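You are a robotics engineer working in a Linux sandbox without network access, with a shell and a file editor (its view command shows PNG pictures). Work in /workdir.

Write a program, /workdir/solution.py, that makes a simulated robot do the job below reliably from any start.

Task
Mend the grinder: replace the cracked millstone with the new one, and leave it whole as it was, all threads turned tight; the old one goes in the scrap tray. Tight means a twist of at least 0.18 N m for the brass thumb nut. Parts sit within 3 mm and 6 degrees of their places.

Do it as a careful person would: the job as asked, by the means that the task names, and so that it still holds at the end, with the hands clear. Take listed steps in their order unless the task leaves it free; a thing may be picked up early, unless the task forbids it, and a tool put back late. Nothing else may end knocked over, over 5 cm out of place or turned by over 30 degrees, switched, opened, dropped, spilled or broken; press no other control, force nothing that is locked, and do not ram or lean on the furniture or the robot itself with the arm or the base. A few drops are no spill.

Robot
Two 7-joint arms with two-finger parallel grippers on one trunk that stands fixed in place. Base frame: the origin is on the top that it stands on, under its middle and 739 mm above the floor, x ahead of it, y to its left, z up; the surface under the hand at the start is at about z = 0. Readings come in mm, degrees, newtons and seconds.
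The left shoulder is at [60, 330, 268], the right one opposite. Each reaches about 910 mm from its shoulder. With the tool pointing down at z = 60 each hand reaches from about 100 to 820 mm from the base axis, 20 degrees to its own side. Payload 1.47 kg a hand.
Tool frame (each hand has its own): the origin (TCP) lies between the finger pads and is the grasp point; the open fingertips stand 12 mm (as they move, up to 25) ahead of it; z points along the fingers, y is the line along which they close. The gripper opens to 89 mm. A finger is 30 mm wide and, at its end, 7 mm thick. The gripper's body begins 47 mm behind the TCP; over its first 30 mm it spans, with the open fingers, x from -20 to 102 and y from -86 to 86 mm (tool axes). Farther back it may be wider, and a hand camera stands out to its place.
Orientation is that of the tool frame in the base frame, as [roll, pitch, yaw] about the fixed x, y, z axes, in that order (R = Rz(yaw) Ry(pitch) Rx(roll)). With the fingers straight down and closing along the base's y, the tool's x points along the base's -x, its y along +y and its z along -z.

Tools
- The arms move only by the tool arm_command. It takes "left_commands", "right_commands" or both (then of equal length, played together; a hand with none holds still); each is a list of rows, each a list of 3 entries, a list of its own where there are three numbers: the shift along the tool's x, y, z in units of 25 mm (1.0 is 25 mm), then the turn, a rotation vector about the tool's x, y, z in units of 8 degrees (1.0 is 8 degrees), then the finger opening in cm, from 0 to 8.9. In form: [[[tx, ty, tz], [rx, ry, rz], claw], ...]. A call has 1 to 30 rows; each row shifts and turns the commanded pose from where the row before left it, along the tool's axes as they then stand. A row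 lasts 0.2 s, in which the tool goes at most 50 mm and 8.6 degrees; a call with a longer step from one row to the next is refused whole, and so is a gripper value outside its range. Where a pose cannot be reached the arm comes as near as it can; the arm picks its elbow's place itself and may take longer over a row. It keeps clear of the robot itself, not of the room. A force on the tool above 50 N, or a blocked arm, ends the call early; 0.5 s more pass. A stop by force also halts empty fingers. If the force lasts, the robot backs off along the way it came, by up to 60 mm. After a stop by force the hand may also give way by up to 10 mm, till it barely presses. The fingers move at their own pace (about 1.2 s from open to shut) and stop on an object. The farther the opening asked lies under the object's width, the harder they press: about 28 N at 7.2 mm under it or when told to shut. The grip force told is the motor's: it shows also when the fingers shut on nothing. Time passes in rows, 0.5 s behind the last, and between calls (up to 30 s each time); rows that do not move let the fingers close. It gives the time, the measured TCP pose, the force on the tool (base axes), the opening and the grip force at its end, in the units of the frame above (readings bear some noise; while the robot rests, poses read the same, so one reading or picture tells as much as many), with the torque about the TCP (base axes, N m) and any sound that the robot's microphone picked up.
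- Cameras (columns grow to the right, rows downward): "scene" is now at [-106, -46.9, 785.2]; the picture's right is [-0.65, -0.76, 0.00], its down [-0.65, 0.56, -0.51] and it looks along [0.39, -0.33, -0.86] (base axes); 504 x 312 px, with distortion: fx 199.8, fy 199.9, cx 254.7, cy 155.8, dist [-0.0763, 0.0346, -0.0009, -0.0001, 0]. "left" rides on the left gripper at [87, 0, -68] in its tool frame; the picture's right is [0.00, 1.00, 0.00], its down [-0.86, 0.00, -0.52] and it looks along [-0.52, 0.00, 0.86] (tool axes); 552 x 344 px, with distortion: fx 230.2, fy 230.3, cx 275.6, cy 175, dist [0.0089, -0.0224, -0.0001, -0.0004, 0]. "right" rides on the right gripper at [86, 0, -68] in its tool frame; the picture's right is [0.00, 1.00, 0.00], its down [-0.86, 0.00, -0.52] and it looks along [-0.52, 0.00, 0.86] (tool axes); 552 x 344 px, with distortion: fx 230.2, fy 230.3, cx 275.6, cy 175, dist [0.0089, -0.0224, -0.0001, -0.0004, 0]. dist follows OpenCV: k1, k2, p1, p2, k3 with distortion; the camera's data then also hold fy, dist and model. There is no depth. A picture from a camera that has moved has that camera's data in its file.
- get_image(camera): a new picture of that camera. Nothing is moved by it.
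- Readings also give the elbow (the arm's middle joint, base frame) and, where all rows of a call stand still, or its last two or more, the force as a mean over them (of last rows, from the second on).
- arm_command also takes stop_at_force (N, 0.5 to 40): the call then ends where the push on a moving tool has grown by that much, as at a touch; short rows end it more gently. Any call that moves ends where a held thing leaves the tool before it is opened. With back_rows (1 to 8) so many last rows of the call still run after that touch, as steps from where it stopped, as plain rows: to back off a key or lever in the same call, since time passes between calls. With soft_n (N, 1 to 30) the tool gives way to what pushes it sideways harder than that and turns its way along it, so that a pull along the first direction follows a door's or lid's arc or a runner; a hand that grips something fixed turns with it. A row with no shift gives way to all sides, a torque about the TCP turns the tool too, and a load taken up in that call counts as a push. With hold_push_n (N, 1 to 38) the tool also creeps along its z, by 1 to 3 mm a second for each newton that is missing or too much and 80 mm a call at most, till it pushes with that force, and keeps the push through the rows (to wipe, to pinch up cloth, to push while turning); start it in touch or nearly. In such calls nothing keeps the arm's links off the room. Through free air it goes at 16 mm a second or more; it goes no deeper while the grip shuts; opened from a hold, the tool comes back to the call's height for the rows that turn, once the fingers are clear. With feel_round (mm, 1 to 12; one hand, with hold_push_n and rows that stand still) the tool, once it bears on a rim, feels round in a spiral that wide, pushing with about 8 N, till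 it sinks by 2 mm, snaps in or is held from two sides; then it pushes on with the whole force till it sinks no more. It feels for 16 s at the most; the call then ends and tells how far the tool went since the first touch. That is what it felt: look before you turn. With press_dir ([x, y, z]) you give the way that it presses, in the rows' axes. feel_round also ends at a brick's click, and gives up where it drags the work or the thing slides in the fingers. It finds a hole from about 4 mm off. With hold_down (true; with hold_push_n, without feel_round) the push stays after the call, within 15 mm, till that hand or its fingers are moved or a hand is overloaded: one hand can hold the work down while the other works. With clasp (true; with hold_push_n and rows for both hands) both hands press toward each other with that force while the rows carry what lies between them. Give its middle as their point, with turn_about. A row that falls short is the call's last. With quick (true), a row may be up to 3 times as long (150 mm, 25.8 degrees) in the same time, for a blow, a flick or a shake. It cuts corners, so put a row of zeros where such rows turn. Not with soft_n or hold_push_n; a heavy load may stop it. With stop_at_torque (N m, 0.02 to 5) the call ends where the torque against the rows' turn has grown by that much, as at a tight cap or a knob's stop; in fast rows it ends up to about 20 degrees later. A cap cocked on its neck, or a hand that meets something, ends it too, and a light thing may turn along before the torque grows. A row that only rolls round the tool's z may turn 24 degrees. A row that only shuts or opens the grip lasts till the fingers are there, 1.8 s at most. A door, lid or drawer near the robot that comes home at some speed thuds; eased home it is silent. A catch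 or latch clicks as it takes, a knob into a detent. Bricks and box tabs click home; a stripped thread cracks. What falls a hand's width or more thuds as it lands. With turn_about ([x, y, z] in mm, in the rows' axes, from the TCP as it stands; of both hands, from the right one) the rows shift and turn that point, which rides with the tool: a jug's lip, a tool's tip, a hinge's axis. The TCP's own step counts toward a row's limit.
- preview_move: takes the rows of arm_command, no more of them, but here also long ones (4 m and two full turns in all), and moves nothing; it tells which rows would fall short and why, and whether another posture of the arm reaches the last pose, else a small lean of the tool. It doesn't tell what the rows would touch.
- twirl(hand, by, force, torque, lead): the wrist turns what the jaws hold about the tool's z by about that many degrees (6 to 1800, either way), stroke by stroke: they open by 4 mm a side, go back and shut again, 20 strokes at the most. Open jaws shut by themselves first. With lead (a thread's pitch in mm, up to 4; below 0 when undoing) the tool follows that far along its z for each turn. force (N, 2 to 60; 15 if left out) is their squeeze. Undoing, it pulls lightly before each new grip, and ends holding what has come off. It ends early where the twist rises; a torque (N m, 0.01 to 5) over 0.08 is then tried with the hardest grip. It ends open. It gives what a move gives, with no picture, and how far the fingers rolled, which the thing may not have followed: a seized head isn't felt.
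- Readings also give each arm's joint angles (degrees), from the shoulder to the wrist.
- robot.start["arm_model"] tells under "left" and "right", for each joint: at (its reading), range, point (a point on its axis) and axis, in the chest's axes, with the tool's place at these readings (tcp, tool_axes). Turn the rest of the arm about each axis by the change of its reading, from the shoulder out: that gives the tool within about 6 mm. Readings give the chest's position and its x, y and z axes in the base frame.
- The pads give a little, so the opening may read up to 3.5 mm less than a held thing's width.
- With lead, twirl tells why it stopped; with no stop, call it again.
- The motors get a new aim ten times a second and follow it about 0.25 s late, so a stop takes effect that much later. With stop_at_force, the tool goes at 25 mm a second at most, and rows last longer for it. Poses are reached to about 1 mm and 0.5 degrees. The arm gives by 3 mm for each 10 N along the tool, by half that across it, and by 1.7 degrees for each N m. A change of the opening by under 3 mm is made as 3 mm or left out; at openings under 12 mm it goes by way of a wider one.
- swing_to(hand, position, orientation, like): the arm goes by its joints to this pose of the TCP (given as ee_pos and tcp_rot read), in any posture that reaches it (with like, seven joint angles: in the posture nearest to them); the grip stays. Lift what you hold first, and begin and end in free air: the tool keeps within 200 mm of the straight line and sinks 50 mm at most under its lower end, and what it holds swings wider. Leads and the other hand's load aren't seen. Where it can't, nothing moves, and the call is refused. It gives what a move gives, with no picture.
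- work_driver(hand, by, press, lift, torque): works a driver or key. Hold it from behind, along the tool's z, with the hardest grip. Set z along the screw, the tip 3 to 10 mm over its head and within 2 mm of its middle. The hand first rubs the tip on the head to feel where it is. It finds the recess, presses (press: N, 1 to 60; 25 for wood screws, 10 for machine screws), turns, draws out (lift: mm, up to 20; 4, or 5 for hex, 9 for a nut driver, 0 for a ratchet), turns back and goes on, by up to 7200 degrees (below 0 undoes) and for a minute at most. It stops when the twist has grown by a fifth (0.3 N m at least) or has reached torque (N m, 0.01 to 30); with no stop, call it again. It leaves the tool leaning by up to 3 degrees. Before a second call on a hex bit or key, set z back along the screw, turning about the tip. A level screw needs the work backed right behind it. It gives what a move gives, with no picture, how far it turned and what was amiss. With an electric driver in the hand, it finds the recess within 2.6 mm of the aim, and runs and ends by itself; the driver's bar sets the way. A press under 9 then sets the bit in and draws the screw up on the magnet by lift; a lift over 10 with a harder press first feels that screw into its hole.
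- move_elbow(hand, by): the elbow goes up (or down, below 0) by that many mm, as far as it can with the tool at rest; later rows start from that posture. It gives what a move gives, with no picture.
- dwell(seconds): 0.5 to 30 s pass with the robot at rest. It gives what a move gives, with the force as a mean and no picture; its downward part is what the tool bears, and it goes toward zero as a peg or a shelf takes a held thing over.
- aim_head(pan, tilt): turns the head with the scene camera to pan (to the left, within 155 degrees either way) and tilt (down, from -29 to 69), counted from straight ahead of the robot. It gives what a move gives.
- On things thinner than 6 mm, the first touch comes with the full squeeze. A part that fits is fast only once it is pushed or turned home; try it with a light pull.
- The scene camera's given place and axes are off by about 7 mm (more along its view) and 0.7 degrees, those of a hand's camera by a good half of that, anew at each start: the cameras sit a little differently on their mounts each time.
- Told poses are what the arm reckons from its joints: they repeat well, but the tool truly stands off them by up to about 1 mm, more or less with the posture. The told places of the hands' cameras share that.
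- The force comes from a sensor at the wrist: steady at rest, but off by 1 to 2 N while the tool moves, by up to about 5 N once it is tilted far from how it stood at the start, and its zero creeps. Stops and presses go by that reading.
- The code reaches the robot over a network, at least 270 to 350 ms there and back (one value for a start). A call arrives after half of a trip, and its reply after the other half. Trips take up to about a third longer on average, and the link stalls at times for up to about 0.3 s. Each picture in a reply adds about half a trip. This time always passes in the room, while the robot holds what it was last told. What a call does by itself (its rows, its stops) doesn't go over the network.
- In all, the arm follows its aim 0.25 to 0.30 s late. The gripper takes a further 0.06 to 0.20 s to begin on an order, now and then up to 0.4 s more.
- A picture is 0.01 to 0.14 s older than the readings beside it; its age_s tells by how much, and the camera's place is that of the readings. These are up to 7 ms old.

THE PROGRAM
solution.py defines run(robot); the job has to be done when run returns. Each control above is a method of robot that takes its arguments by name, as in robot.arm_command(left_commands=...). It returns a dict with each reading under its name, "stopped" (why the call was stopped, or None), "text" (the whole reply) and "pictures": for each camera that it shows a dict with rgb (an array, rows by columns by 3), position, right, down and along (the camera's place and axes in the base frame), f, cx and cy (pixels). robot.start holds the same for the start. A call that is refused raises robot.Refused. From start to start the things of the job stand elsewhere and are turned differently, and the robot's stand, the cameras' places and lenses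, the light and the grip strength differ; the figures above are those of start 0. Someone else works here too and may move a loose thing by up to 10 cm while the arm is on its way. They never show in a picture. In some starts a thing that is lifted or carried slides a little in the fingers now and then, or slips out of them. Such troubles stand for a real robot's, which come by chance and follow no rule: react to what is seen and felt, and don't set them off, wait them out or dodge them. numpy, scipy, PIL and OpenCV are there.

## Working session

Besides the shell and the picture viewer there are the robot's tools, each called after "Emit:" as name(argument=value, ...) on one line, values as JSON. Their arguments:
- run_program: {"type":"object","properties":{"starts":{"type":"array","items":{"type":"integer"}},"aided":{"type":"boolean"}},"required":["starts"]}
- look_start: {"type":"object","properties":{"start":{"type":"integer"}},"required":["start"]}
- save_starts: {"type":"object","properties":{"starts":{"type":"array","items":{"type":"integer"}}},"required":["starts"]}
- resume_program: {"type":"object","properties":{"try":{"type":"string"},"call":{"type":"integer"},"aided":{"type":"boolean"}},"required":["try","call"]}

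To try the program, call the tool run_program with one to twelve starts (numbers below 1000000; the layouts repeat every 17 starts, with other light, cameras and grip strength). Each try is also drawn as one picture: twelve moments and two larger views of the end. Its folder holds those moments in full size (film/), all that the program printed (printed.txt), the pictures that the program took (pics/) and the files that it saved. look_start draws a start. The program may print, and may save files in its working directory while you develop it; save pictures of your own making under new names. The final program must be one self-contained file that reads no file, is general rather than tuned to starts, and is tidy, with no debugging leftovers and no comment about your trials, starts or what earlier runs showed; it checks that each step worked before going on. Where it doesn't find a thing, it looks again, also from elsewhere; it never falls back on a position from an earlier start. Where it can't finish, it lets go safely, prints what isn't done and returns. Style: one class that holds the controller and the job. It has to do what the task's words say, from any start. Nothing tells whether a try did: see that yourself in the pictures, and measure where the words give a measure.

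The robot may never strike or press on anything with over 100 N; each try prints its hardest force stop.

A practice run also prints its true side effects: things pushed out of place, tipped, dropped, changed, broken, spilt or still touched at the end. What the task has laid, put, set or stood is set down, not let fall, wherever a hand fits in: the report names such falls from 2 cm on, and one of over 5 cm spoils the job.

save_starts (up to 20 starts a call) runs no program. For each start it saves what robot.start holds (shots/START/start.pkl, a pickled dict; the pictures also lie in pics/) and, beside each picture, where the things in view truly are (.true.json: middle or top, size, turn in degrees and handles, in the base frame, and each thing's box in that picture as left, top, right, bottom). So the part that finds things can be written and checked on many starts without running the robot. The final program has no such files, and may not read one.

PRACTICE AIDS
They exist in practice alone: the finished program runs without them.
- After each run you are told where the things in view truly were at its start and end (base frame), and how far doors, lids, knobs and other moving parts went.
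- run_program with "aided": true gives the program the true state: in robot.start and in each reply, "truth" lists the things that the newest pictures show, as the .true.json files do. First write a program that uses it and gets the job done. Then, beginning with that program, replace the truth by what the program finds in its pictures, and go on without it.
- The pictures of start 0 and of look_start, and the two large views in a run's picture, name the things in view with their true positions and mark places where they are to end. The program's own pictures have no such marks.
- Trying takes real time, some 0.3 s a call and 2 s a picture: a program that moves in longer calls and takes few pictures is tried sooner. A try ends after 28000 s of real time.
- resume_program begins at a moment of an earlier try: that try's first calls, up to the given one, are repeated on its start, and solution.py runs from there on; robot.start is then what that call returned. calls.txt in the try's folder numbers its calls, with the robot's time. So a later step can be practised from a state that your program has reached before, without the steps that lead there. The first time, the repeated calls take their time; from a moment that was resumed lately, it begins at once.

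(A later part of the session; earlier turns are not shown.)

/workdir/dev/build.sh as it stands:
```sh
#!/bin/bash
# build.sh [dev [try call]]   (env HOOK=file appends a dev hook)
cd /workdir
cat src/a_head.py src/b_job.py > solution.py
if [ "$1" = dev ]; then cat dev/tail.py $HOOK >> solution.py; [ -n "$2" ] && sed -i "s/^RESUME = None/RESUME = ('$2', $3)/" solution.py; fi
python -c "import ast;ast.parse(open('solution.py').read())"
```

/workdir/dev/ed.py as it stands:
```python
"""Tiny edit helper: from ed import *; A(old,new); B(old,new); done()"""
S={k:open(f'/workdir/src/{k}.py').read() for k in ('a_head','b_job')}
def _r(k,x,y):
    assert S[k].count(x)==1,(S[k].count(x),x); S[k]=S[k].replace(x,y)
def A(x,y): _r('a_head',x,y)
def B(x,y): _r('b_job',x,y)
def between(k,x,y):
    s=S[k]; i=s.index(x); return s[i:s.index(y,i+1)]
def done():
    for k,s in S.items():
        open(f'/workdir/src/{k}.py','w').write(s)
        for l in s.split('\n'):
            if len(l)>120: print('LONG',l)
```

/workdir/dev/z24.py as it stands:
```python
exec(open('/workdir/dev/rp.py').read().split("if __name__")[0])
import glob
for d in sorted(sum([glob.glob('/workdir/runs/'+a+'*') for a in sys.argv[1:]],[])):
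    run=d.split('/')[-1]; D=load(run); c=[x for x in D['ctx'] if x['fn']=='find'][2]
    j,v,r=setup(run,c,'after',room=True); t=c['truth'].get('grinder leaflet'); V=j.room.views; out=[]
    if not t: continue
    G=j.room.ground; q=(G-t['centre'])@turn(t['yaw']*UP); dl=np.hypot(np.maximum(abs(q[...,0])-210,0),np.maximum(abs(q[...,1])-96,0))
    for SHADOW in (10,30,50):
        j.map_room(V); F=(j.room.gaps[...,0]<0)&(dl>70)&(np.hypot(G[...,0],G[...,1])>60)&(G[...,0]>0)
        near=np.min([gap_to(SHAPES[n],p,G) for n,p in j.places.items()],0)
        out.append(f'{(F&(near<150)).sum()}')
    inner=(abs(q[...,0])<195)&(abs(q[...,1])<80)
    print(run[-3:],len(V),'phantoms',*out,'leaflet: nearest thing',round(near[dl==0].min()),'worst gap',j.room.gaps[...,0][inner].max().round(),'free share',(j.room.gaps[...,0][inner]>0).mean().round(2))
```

```bash
cd /workdir && export OMP_NUM_THREADS=1 OPENBLAS_NUM_THREADS=1 && PYTHONPATH=dev python - <<'E'
from ed import *
A("SHADOW = 50\n", "# The room's map leaves out so much of the table around each of the job's things.\nSHADOW = 20\n")
done()
E
sed -i 's/for SHADOW in (10,30,50)/for SHADOW in (50,20)/' dev/z24.py && timeout 560 python dev/z24.py 044 038 039
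```

```text
306 3 phantoms 0 0 leaflet: nearest thing 113 worst gap -5.0 free share 0.0
307 3 phantoms 1 1 leaflet: nearest thing 161 worst gap -5.0 free share 0.0
309 3 phantoms 0 0 leaflet: nearest thing 71 worst gap -5.0 free share 0.0
310 3 phantoms 0 0 leaflet: nearest thing 97 worst gap -5.0 free share 0.0
315 3 phantoms 0 0 leaflet: nearest thing 24 worst gap -5.0 free share 0.0
318 3 phantoms 0 0 leaflet: nearest thing 205 worst gap 5.0 free share 0.0
319 3 phantoms 0 0 leaflet: nearest thing 150 worst gap 5.0 free share 0.0
320 3 phantoms 0 0 leaflet: nearest thing 94 worst gap -5.0 free share 0.0
322 3 phantoms 0 0 leaflet: nearest thing 187 worst gap -5.0 free share 0.0
327 3 phantoms 0 0 leaflet: nearest thing 102 worst gap -5.0 free share 0.0
329 3 phantoms 0 0 leaflet: nearest thing 87 worst gap -5.0 free share 0.0
331 3 phantoms 0 0 leaflet: nearest thing 108 worst gap 5.0 free share 0.0
334 3 phantoms 0 0 leaflet: nearest thing 86 worst gap 5.0 free share 0.0
335 3 phantoms 0 0 leaflet: nearest thing 204 worst gap -5.0 free share 0.0
346 3 phantoms 0 0 leaflet: nearest thing 87 worst gap -5.0 free share 0.0
348 3 phantoms 0 0 leaflet: nearest thing 95 worst gap -5.0 free share 0.0
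351 3 phantoms 0 0 leaflet: nearest thing 82 worst gap 5.0 free share 0.0
424 6 phantoms 0 0 leaflet: nearest thing 182 worst gap 5.0 free share 0.0
426 6 phantoms 0 0 leaflet: nearest thing 164 worst gap 5.0 free share 0.01
433 6 phantoms 0 0 leaflet: nearest thing 111 worst gap 15.0 free share 0.03
437 6 phantoms 0 0 leaflet: nearest thing 219 worst gap 5.0 free share 0.0
441 6 phantoms 0 0 leaflet: nearest thing 178 worst gap 5.0 free share 0.0
450 6 phantoms 0 0 leaflet: nearest thing 97 worst gap 15.0 free share 0.04
454 6 phantoms 0 0 leaflet: nearest thing 207 worst gap 5.0 free share 0.02
458 6 phantoms 0 0 leaflet: nearest thing 183 worst gap 5.0 free share 0.0
```

```bash
cd /workdir && dev/build.sh && mkdir -p bak/v3d && cp src/*.py solution.py bak/v3d/ && awk 'length>120' solution.py | wc -l && (python -m pyflakes solution.py 2>&1 | head) ; tail -3 solution.py; md5sum solution.py
```

```text
0
python3.13: No module named pyflakes

def run(robot):
    GrinderJob(robot).run()
3a4e9b41c35b139b122b9d14ae565f0c  solution.py
```

Emit:
run_program(starts=[510,511,512,513,514,515,516,517,518,519,522,526])

```text
start 510: the program ran to its end; ended at 901 s after 362 calls; force stops 0; side effects: none; picture: runs/045_start510/film.png
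truly, at the start (base frame, mm): new millstone middle [309.0, -299.0, 9.0], turned 163.0 degrees; grey runner stone middle [201.0, -194.0, 112.0], turned -45.0 degrees; stone cover middle [201.0, -194.0, 116.0], turned -45.0 degrees; grinder hopper middle [201.0, -194.0, 163.0], turned -45.0 degrees; grinder crank middle [228.0, -221.0, 219.0], turned -45.0 degrees; brass thumb nut middle [201.0, -194.0, 219.0], turned -45.0 degrees; scrap top [393.0, -468.0, 4.0], turned 135.0 degrees; scrap tray middle [393.0, -468.0, 11.0], turned 135.0 degrees; grinder base middle [201.0, -194.0, 109.0], turned -45.0 degrees; grinder leaflet middle [614.0, -279.0, 133.0], turned -48.0 degrees
truly, at the end (base frame, mm): new millstone middle [203.0, -193.0, 94.0], turned -144.0 degrees; stone cover middle [203.0, -193.0, 116.0], turned -45.0 degrees; grinder hopper middle [203.0, -193.0, 163.0], turned -42.0 degrees; grinder crank middle [229.0, -220.0, 219.0], turned -45.0 degrees; brass thumb nut middle [202.0, -194.0, 219.0], turned 72.0 degrees; cracked millstone middle [393.0, -467.0, 13.0], turned -108.0 degrees; scrap top [393.0, -468.0, 4.0], turned 135.0 degrees
Trying again, as the hopper doesn't go into its seat.
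Trying again, as the right hand was held back on its way up.

start 511: the program ran to its end; ended at 894 s after 359 calls; force stops 0; side effects: none; picture: runs/045_start511/film.png
truly, at the start (base frame, mm): new millstone middle [279.0, -9.0, 9.0], turned -13.0 degrees; grey runner stone middle [205.0, 120.0, 112.0], turned -90.0 degrees; stone cover middle [205.0, 120.0, 116.0], turned -90.0 degrees; grinder hopper middle [205.0, 120.0, 163.0], turned -90.0 degrees; grinder crank middle [205.0, 82.0, 219.0], turned -90.0 degrees; brass thumb nut middle [205.0, 120.0, 219.0], turned -90.0 degrees; scrap top [186.0, -175.0, 4.0], turned -106.0 degrees; grinder leaflet middle [545.0, -140.0, 133.0], turned -102.0 degrees; grinder base middle [205.0, 120.0, 109.0], turned -90.0 degrees; scrap tray middle [186.0, -175.0, 11.0], turned -106.0 degrees
truly, at the end (base frame, mm): grey runner stone middle [206.0, 120.0, 112.0], turned -66.0 degrees; stone cover middle [205.0, 120.0, 116.0], turned -66.0 degrees; grinder hopper middle [206.0, 120.0, 163.0], turned -68.0 degrees; grinder crank middle [205.0, 83.0, 219.0], turned -90.0 degrees; brass thumb nut middle [205.0, 120.0, 219.0], turned 22.0 degrees; cracked millstone middle [187.0, -174.0, 13.0], turned -125.0 degrees; scrap top [186.0, -175.0, 4.0], turned -106.0 degrees
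Trying again, as the cover slipped out of the fingers.
Trying again, as the hopper slipped out of the fingers.
Trying again, as the crank isn't where it was.
Trying again, as the nut slipped out of the fingers.

start 512: the program ran to its end; ended at 863 s after 337 calls; force stops 0; side effects: none; picture: runs/045_start512/film.png
truly, at the start (base frame, mm): new millstone middle [276.0, -345.0, 9.0], turned -131.0 degrees; grey runner stone middle [166.0, -159.0, 112.0], turned -45.0 degrees; stone cover middle [166.0, -159.0, 116.0], turned -45.0 degrees; grinder hopper middle [166.0, -159.0, 163.0], turned -45.0 degrees; grinder crank middle [193.0, -186.0, 219.0], turned -45.0 degrees; brass thumb nut middle [166.0, -159.0, 219.0], turned -45.0 degrees; scrap top [357.0, -482.0, 4.0], turned -43.0 degrees; grinder base middle [166.0, -159.0, 109.0], turned -45.0 degrees; grinder leaflet middle [591.0, -289.0, 133.0], turned -41.0 degrees; scrap tray middle [357.0, -482.0, 11.0], turned -43.0 degrees
truly, at the end (base frame, mm): new millstone middle [165.0, -160.0, 94.0], turned -40.0 degrees; stone cover middle [165.0, -159.0, 116.0], turned 44.0 degrees; grinder hopper middle [165.0, -159.0, 163.0], turned -50.0 degrees; grinder crank middle [192.0, -185.0, 219.0], turned -46.0 degrees; brass thumb nut middle [166.0, -159.0, 219.0], turned 66.0 degrees; cracked millstone middle [357.0, -481.0, 13.0], turned -135.0 degrees; scrap top [357.0, -482.0, 4.0], turned -43.0 degrees
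Trying again, as the new millstone isn't where it was.

start 513: the program ran to its end; ended at 855 s after 343 calls; force stops 0; side effects: none; picture: runs/045_start513/film.png
truly, at the start (base frame, mm): new millstone middle [375.0, -282.0, 9.0], turned -149.0 degrees; stone cover middle [201.0, -194.0, 116.0], turned -45.0 degrees; grinder hopper middle [201.0, -194.0, 163.0], turned -45.0 degrees; grinder crank middle [228.0, -221.0, 219.0], turned -45.0 degrees; brass thumb nut middle [201.0, -194.0, 219.0], turned -45.0 degrees; scrap top [254.0, -442.0, 4.0], turned 174.0 degrees; grinder leaflet middle [525.0, -161.0, 133.0], turned -44.0 degrees; grinder base middle [201.0, -194.0, 109.0], turned -45.0 degrees; scrap tray middle [254.0, -442.0, 11.0], turned 174.0 degrees
truly, at the end (base frame, mm): new millstone middle [202.0, -193.0, 94.0], turned -57.0 degrees; stone cover middle [201.0, -193.0, 116.0], turned 7.0 degrees; grinder hopper middle [201.0, -192.0, 163.0], turned -52.0 degrees; grinder crank middle [228.0, -220.0, 219.0], turned -45.0 degrees; brass thumb nut middle [202.0, -194.0, 219.0], turned 54.0 degrees; cracked millstone middle [255.0, -441.0, 13.0], turned -109.0 degrees; scrap top [254.0, -442.0, 4.0], turned 174.0 degrees
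Trying again, as the cover isn't where it was.

start 514: the program ran to its end; ended at 864 s after 350 calls; force stops 0; side effects: none; picture: runs/045_start514/film.png
truly, at the start (base frame, mm): new millstone middle [424.0, -214.0, 9.0], turned 140.0 degrees; grey runner stone middle [201.0, -124.0, 112.0], turned -45.0 degrees; stone cover middle [201.0, -124.0, 116.0], turned -45.0 degrees; grinder hopper middle [201.0, -124.0, 163.0], turned -45.0 degrees; grinder crank middle [228.0, -150.0, 219.0], turned -45.0 degrees; brass thumb nut middle [201.0, -124.0, 219.0], turned -45.0 degrees; scrap top [302.0, -368.0, 4.0], turned -38.0 degrees; grinder leaflet middle [623.0, -106.0, 133.0], turned -51.0 degrees; grinder base middle [201.0, -124.0, 109.0], turned -45.0 degrees
truly, at the end (base frame, mm): new millstone middle [202.0, -122.0, 94.0], turned -139.0 degrees; stone cover middle [202.0, -123.0, 116.0], turned -45.0 degrees; grinder hopper middle [202.0, -123.0, 163.0], turned -47.0 degrees; grinder crank middle [228.0, -150.0, 219.0], turned -45.0 degrees; brass thumb nut middle [202.0, -123.0, 219.0], turned 54.0 degrees; cracked millstone middle [301.0, -368.0, 13.0], turned -91.0 degrees; scrap top [302.0, -368.0, 4.0], turned -38.0 degrees
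Trying again, as the cover didn't meet the table where it should.
Trying again, as the crank slipped out of the fingers.
Trying again, as the nut isn't where it was.

start 515: the program ran to its end; ended at 905 s after 358 calls; force stops 0; side effects: none; picture: runs/045_start515/film.png
truly, at the start (base frame, mm): new millstone middle [128.0, -238.0, 9.0], turned -30.0 degrees; stone cover middle [201.0, -124.0, 116.0], turned -45.0 degrees; grinder hopper middle [201.0, -124.0, 163.0], turned -45.0 degrees; grinder crank middle [228.0, -150.0, 219.0], turned -45.0 degrees; brass thumb nut middle [201.0, -124.0, 219.0], turned -45.0 degrees; scrap top [407.0, -432.0, 4.0], turned -53.0 degrees; grinder leaflet middle [631.0, -31.0, 133.0], turned -39.0 degrees; grinder base middle [201.0, -124.0, 109.0], turned -45.0 degrees; scrap tray middle [407.0, -432.0, 11.0], turned -53.0 degrees
truly, at the end (base frame, mm): new millstone middle [203.0, -123.0, 94.0], turned 75.0 degrees; stone cover middle [203.0, -124.0, 116.0], turned -34.0 degrees; grinder hopper middle [203.0, -123.0, 163.0], turned -44.0 degrees; grinder crank middle [229.0, -150.0, 219.0], turned -45.0 degrees; brass thumb nut middle [202.0, -123.0, 219.0], turned 66.0 degrees; cracked millstone middle [405.0, -432.0, 13.0], turned -120.0 degrees; scrap top [407.0, -432.0, 4.0], turned -53.0 degrees
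Trying again, as the nut isn't where it was.

start 516: the program ran to its end; ended at 796 s after 325 calls; force stops 0; side effects: none; picture: runs/045_start516/film.png
truly, at the start (base frame, mm): new millstone middle [275.0, -281.0, 9.0], turned -27.0 degrees; grey runner stone middle [255.0, -130.0, 112.0], turned -90.0 degrees; stone cover middle [255.0, -130.0, 116.0], turned -90.0 degrees; grinder hopper middle [255.0, -130.0, 163.0], turned -90.0 degrees; grinder crank middle [255.0, -168.0, 219.0], turned -90.0 degrees; brass thumb nut middle [255.0, -130.0, 219.0], turned -90.0 degrees; scrap top [257.0, -450.0, 4.0], turned -89.0 degrees; grinder base middle [255.0, -130.0, 109.0], turned -90.0 degrees; grinder leaflet middle [525.0, -423.0, 133.0], turned -87.0 degrees
truly, at the end (base frame, mm): new millstone middle [254.0, -131.0, 94.0], turned 60.0 degrees; stone cover middle [254.0, -131.0, 116.0], turned -97.0 degrees; grinder hopper middle [254.0, -131.0, 163.0], turned -82.0 degrees; grinder crank middle [255.0, -168.0, 219.0], turned -90.0 degrees; brass thumb nut middle [254.0, -130.0, 219.0], turned 8.0 degrees; cracked millstone middle [256.0, -448.0, 13.0], turned -176.0 degrees; scrap top [257.0, -450.0, 4.0], turned -89.0 degrees

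start 517: the program ran to its end; ended at 897 s after 348 calls; force stops 0; side effects: none; picture: runs/045_start517/film.png
truly, at the start (base frame, mm): new millstone middle [195.0, -338.0, 9.0], turned -61.0 degrees; grey runner stone middle [166.0, -159.0, 112.0], turned -45.0 degrees; stone cover middle [166.0, -159.0, 116.0], turned -45.0 degrees; grinder hopper middle [166.0, -159.0, 163.0], turned -45.0 degrees; grinder crank middle [193.0, -186.0, 219.0], turned -45.0 degrees; brass thumb nut middle [166.0, -159.0, 219.0], turned -45.0 degrees; scrap top [326.0, -490.0, 4.0], turned -29.0 degrees; grinder leaflet middle [507.0, -252.0, 133.0], turned -40.0 degrees; scrap tray middle [326.0, -490.0, 11.0], turned -29.0 degrees
truly, at the end (base frame, mm): new millstone middle [167.0, -158.0, 94.0], turned -15.0 degrees; stone cover middle [167.0, -158.0, 116.0], turned -29.0 degrees; grinder hopper middle [167.0, -158.0, 163.0], turned -44.0 degrees; grinder crank middle [193.0, -185.0, 219.0], turned -46.0 degrees; brass thumb nut middle [167.0, -158.0, 219.0], turned 69.0 degrees; cracked millstone middle [325.0, -491.0, 13.0], turned -133.0 degrees; scrap top [326.0, -490.0, 4.0], turned -29.0 degrees
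Trying again, as the cover slipped out of the fingers.
Trying again, as the nut's thread didn't take.

start 518: the program ran to its end; ended at 849 s after 339 calls; force stops 0; side effects: none; picture: runs/045_start518/film.png
truly, at the start (base frame, mm): new millstone middle [424.0, 77.0, 9.0], turned 84.0 degrees; grey runner stone middle [265.0, 131.0, 112.0], turned 45.0 degrees; stone cover middle [265.0, 131.0, 116.0], turned 45.0 degrees; grinder hopper middle [265.0, 131.0, 163.0], turned 45.0 degrees; grinder crank middle [292.0, 157.0, 219.0], turned 45.0 degrees; brass thumb nut middle [265.0, 131.0, 219.0], turned 45.0 degrees; scrap top [528.0, 283.0, 4.0], turned 66.0 degrees; grinder leaflet middle [350.0, 543.0, 133.0], turned 60.0 degrees
truly, at the end (base frame, mm): grey runner stone middle [266.0, 129.0, 112.0], turned -173.0 degrees; stone cover middle [267.0, 130.0, 116.0], turned 47.0 degrees; grinder hopper middle [267.0, 129.0, 163.0], turned 46.0 degrees; grinder crank middle [292.0, 157.0, 219.0], turned 45.0 degrees; brass thumb nut middle [266.0, 130.0, 219.0], turned 127.0 degrees; cracked millstone middle [526.0, 284.0, 13.0], turned 79.0 degrees; scrap top [528.0, 283.0, 4.0], turned 66.0 degrees

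start 519: the program ran to its end; ended at 906 s after 368 calls; force stops 0; side effects: none; picture: runs/045_start519/film.png
truly, at the start (base frame, mm): new millstone middle [300.0, -195.0, 9.0], turned 137.0 degrees; grey runner stone middle [201.0, -124.0, 112.0], turned -45.0 degrees; stone cover middle [201.0, -124.0, 116.0], turned -45.0 degrees; grinder hopper middle [201.0, -124.0, 163.0], turned -45.0 degrees; grinder crank middle [228.0, -150.0, 219.0], turned -45.0 degrees; brass thumb nut middle [201.0, -124.0, 219.0], turned -45.0 degrees; scrap top [363.0, -355.0, 4.0], turned -147.0 degrees; grinder base middle [201.0, -124.0, 109.0], turned -45.0 degrees
truly, at the end (base frame, mm): new millstone middle [202.0, -123.0, 94.0], turned 165.0 degrees; stone cover middle [203.0, -123.0, 116.0], turned -48.0 degrees; grinder hopper middle [203.0, -123.0, 163.0], turned -53.0 degrees; grinder crank middle [228.0, -150.0, 219.0], turned -45.0 degrees; brass thumb nut middle [202.0, -124.0, 219.0], turned 50.0 degrees; cracked millstone middle [361.0, -353.0, 13.0], turned -103.0 degrees; scrap top [363.0, -355.0, 4.0], turned -147.0 degrees
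Trying again, as the cracked millstone slipped out of the fingers.
Trying again, as the hopper slipped out of the fingers.

start 522: the program ran to its end; ended at 848 s after 336 calls; force stops 0; side effects: none; picture: runs/045_start522/film.png
truly, at the start (base frame, mm): new millstone middle [147.0, 29.0, 9.0], turned 1.0 degrees; stone cover middle [155.0, 170.0, 116.0], turned -90.0 degrees; grinder hopper middle [155.0, 170.0, 163.0], turned -90.0 degrees; grinder crank middle [155.0, 132.0, 219.0], turned -90.0 degrees; brass thumb nut middle [155.0, 170.0, 219.0], turned -90.0 degrees; scrap top [8.0, -147.0, 4.0], turned -108.0 degrees; grinder leaflet middle [515.0, -77.0, 133.0], turned -91.0 degrees
truly, at the end (base frame, mm): grey runner stone middle [154.0, 171.0, 112.0], turned -61.0 degrees; stone cover middle [154.0, 170.0, 116.0], turned -56.0 degrees; grinder hopper middle [154.0, 170.0, 163.0], turned -58.0 degrees; grinder crank middle [155.0, 133.0, 219.0], turned -91.0 degrees; brass thumb nut middle [155.0, 170.0, 219.0], turned 40.0 degrees; cracked millstone middle [7.0, -146.0, 13.0], turned -51.0 degrees; scrap top [8.0, -147.0, 4.0], turned -108.0 degrees
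Trying again, as the tray has been moved.
Trying again, as the nut's thread didn't take.

start 526: the program ran to its end; ended at 839 s after 343 calls; force stops 0; side effects: none; picture: runs/045_start526/film.png
truly, at the start (base frame, mm): new millstone middle [202.0, 16.0, 9.0], turned -159.0 degrees; stone cover middle [155.0, 170.0, 116.0], turned -90.0 degrees; grinder hopper middle [155.0, 170.0, 163.0], turned -90.0 degrees; grinder crank middle [155.0, 132.0, 219.0], turned -90.0 degrees; brass thumb nut middle [155.0, 170.0, 219.0], turned -90.0 degrees; scrap top [80.0, -170.0, 4.0], turned -85.0 degrees; grinder leaflet middle [500.0, -70.0, 133.0], turned -98.0 degrees
truly, at the end (base frame, mm): grey runner stone middle [156.0, 169.0, 112.0], turned -59.0 degrees; stone cover middle [156.0, 170.0, 116.0], turned -57.0 degrees; grinder hopper middle [157.0, 170.0, 163.0], turned -78.0 degrees; grinder crank middle [155.0, 133.0, 219.0], turned -90.0 degrees; brass thumb nut middle [155.0, 170.0, 219.0], turned 52.0 degrees; cracked millstone middle [80.0, -170.0, 13.0], turned -22.0 degrees; scrap top [80.0, -170.0, 4.0], turned -85.0 degrees
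Trying again, as the hopper isn't where it was.
Trying again, as the nut slipped out of the fingers.
```

```bash
cd /workdir && export OMP_NUM_THREADS=1 OPENBLAS_NUM_THREADS=1 && cat dev/stones.py && python dev/stones.py 045; ls runs/045_start514; cat runs/045_start514/printed.txt
```

```text
# montage: for each run, the last close view of the lower stone and of the runner on the spindle (turned upright)
import sys,glob,json,numpy as np,cv2
tiles=[]
for d in sorted(glob.glob('/workdir/runs/'+sys.argv[1]+'_*')):
    P=[]
    for f in sorted(glob.glob(d+'/pics/*_[lr]*.json'),key=lambda f:int(f.split('/')[-1].split('_')[0])):
        j=json.load(open(f)); R=np.transpose([j['right'],j['down'],j['along']]); P.append((f,np.array(j['position']),R,j))
    axis=None
    for f,p,R,j in P[::-1]:
        if 300<p[2]<400: axis=p+R@[0,0,1]*0; tool=p+R@np.array([0,86.5*.857-68*.515,86.5*.515+68*.857]); axis=tool[:2]; break
    last=-1
    for lo,hi in ((155,172),(172,186)):
        c=[(f,p,R,j) for f,p,R,j in P for t in [p+R@np.array([0,86.5*.857-68*.515,86.5*.515+68*.857])] if np.hypot(*(t[:2]-axis))<14 and lo<t[2]<hi]
        num=lambda x:int(x[0].split('/')[-1].split('_')[0]); pick=c[-1] if lo==155 else [x for x in c if num(x)>last][0]; last=num(pick); f,p,R,j=pick; q=(np.r_[axis,105]-p)@R; u,v=int(j['f']*q[0]/q[2]+j['cx']),int(j['f']*q[1]/q[2]+j['cy'])
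        im=cv2.copyMakeBorder(cv2.imread(f[:-4]+'png'),100,100,100,100,0)[v+100-70:v+100+70,u+100-80:u+100+80][::-1,::-1].copy()
        cv2.putText(im,d[-3:],(2,12),0,0.45,(255,255,255),1); tiles.append(im)
while len(tiles)%8: tiles.append(tiles[0]*0)
cv2.imwrite('/workdir/view/b.png',np.vstack([np.hstack(tiles[i:i+8]) for i in range(0,len(tiles),8)]))
calls.txt
film
film.png
pics
printed.txt
solution.py
Trying again, as the cover didn't meet the table where it should.
Trying again, as the crank slipped out of the fingers.
Trying again, as the nut isn't where it was.
```

View /workdir/view/b.png

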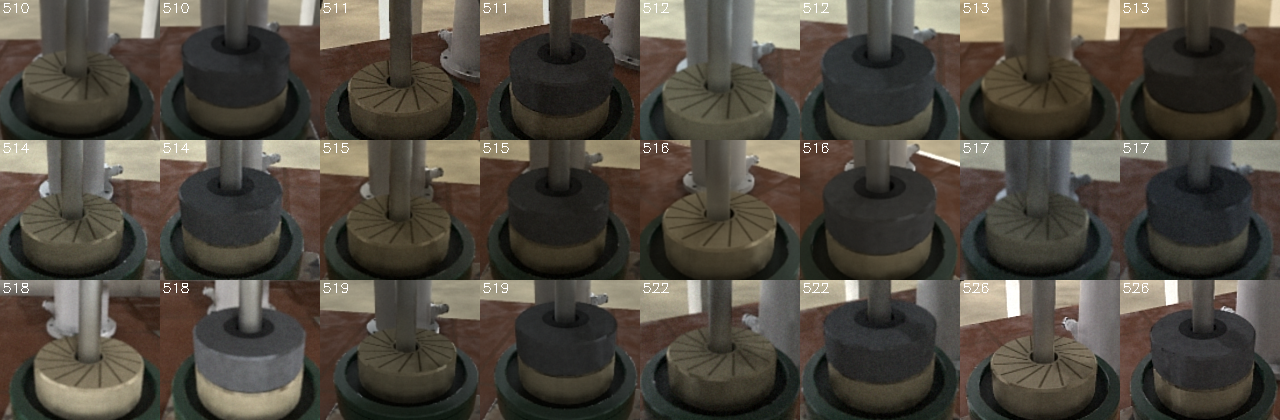

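View /workdir/runs/045_start511/film.png

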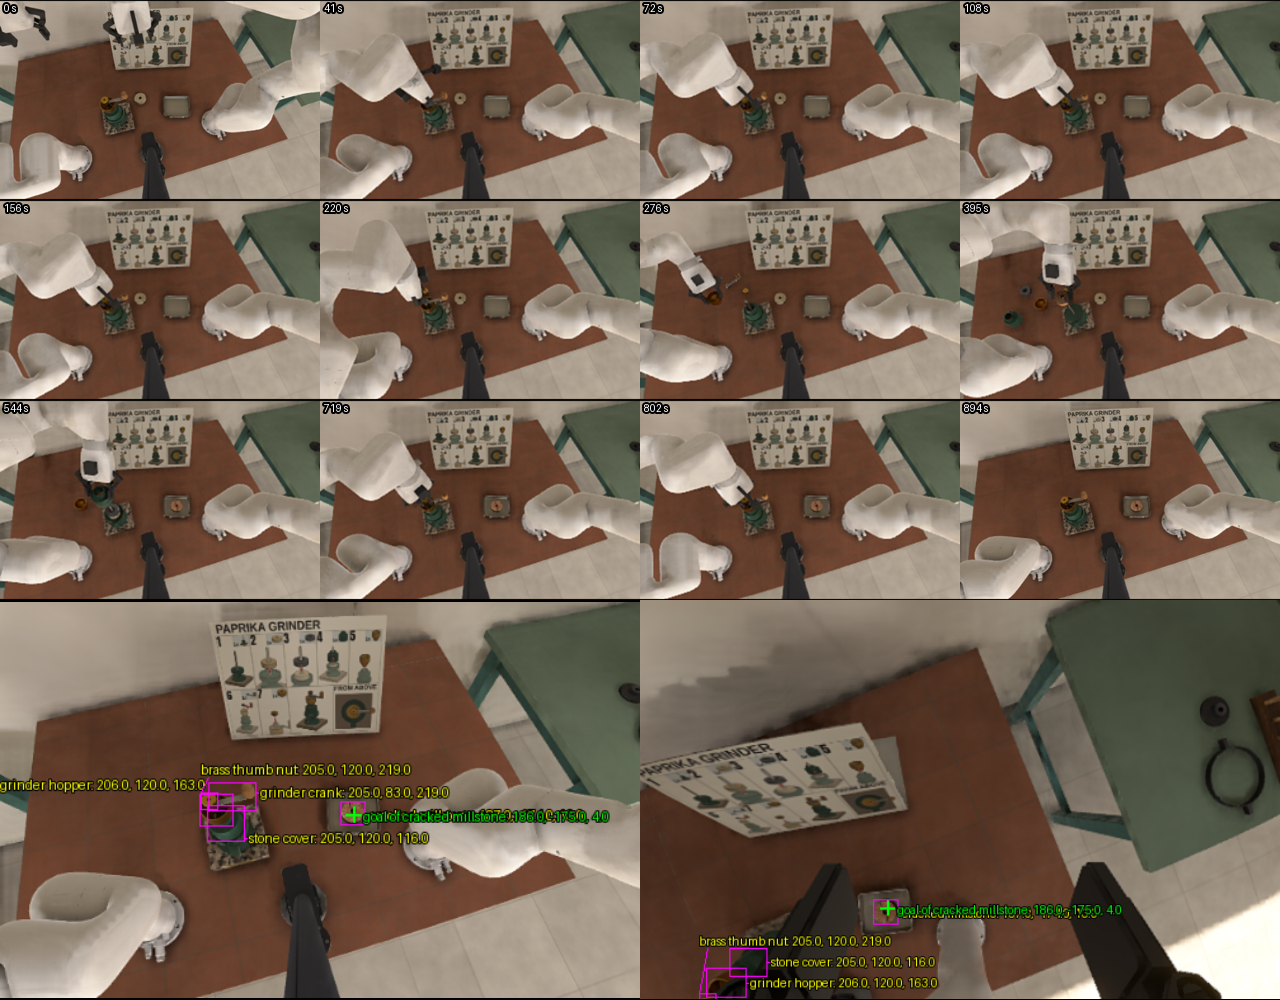

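```bash
cd /workdir && md5sum solution.py bak/v3d/solution.py runs/045_start510/solution.py
```

```text
3a4e9b41c35b139b122b9d14ae565f0c  solution.py
3a4e9b41c35b139b122b9d14ae565f0c  bak/v3d/solution.py
3a4e9b41c35b139b122b9d14ae565f0c  runs/045_start510/solution.py
```

```bash
cd /workdir && for d in runs/045_*; do echo "$d: $(grep -c 'slipped' $d/printed.txt) slips, $(grep -c 'Stopped' $d/printed.txt) stops, tight: $(grep -c 'rose to the torque' $d/calls.txt)"; done; tail -12 runs/045_start511/calls.txt | cut -c1-260
```

```text
runs/045_start510: 0 slips, 0 stops, tight: 0
runs/045_start511: 3 slips, 0 stops, tight: 0
runs/045_start512: 0 slips, 0 stops, tight: 0
runs/045_start513: 0 slips, 0 stops, tight: 0
runs/045_start514: 1 slips, 0 stops, tight: 0
runs/045_start515: 0 slips, 0 stops, tight: 0
runs/045_start516: 0 slips, 0 stops, tight: 0
runs/045_start517: 1 slips, 0 stops, tight: 0
runs/045_start518: 0 slips, 0 stops, tight: 0
runs/045_start519: 2 slips, 0 stops, tight: 0
runs/045_start522: 0 slips, 0 stops, tight: 0
runs/045_start526: 1 slips, 0 stops, tight: 0
348 862.0 s arm_command
349 864.2 s arm_command
350 865.4 s arm_command
351 866.9 s arm_command
352 868.4 s arm_command
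353 869.5 s arm_command
354 883.4 s twirl
355 884.7 s arm_command
356 887.5 s arm_command
357 888.0 s get_image
358 889.6 s arm_command
359 893.6 s arm_command
```

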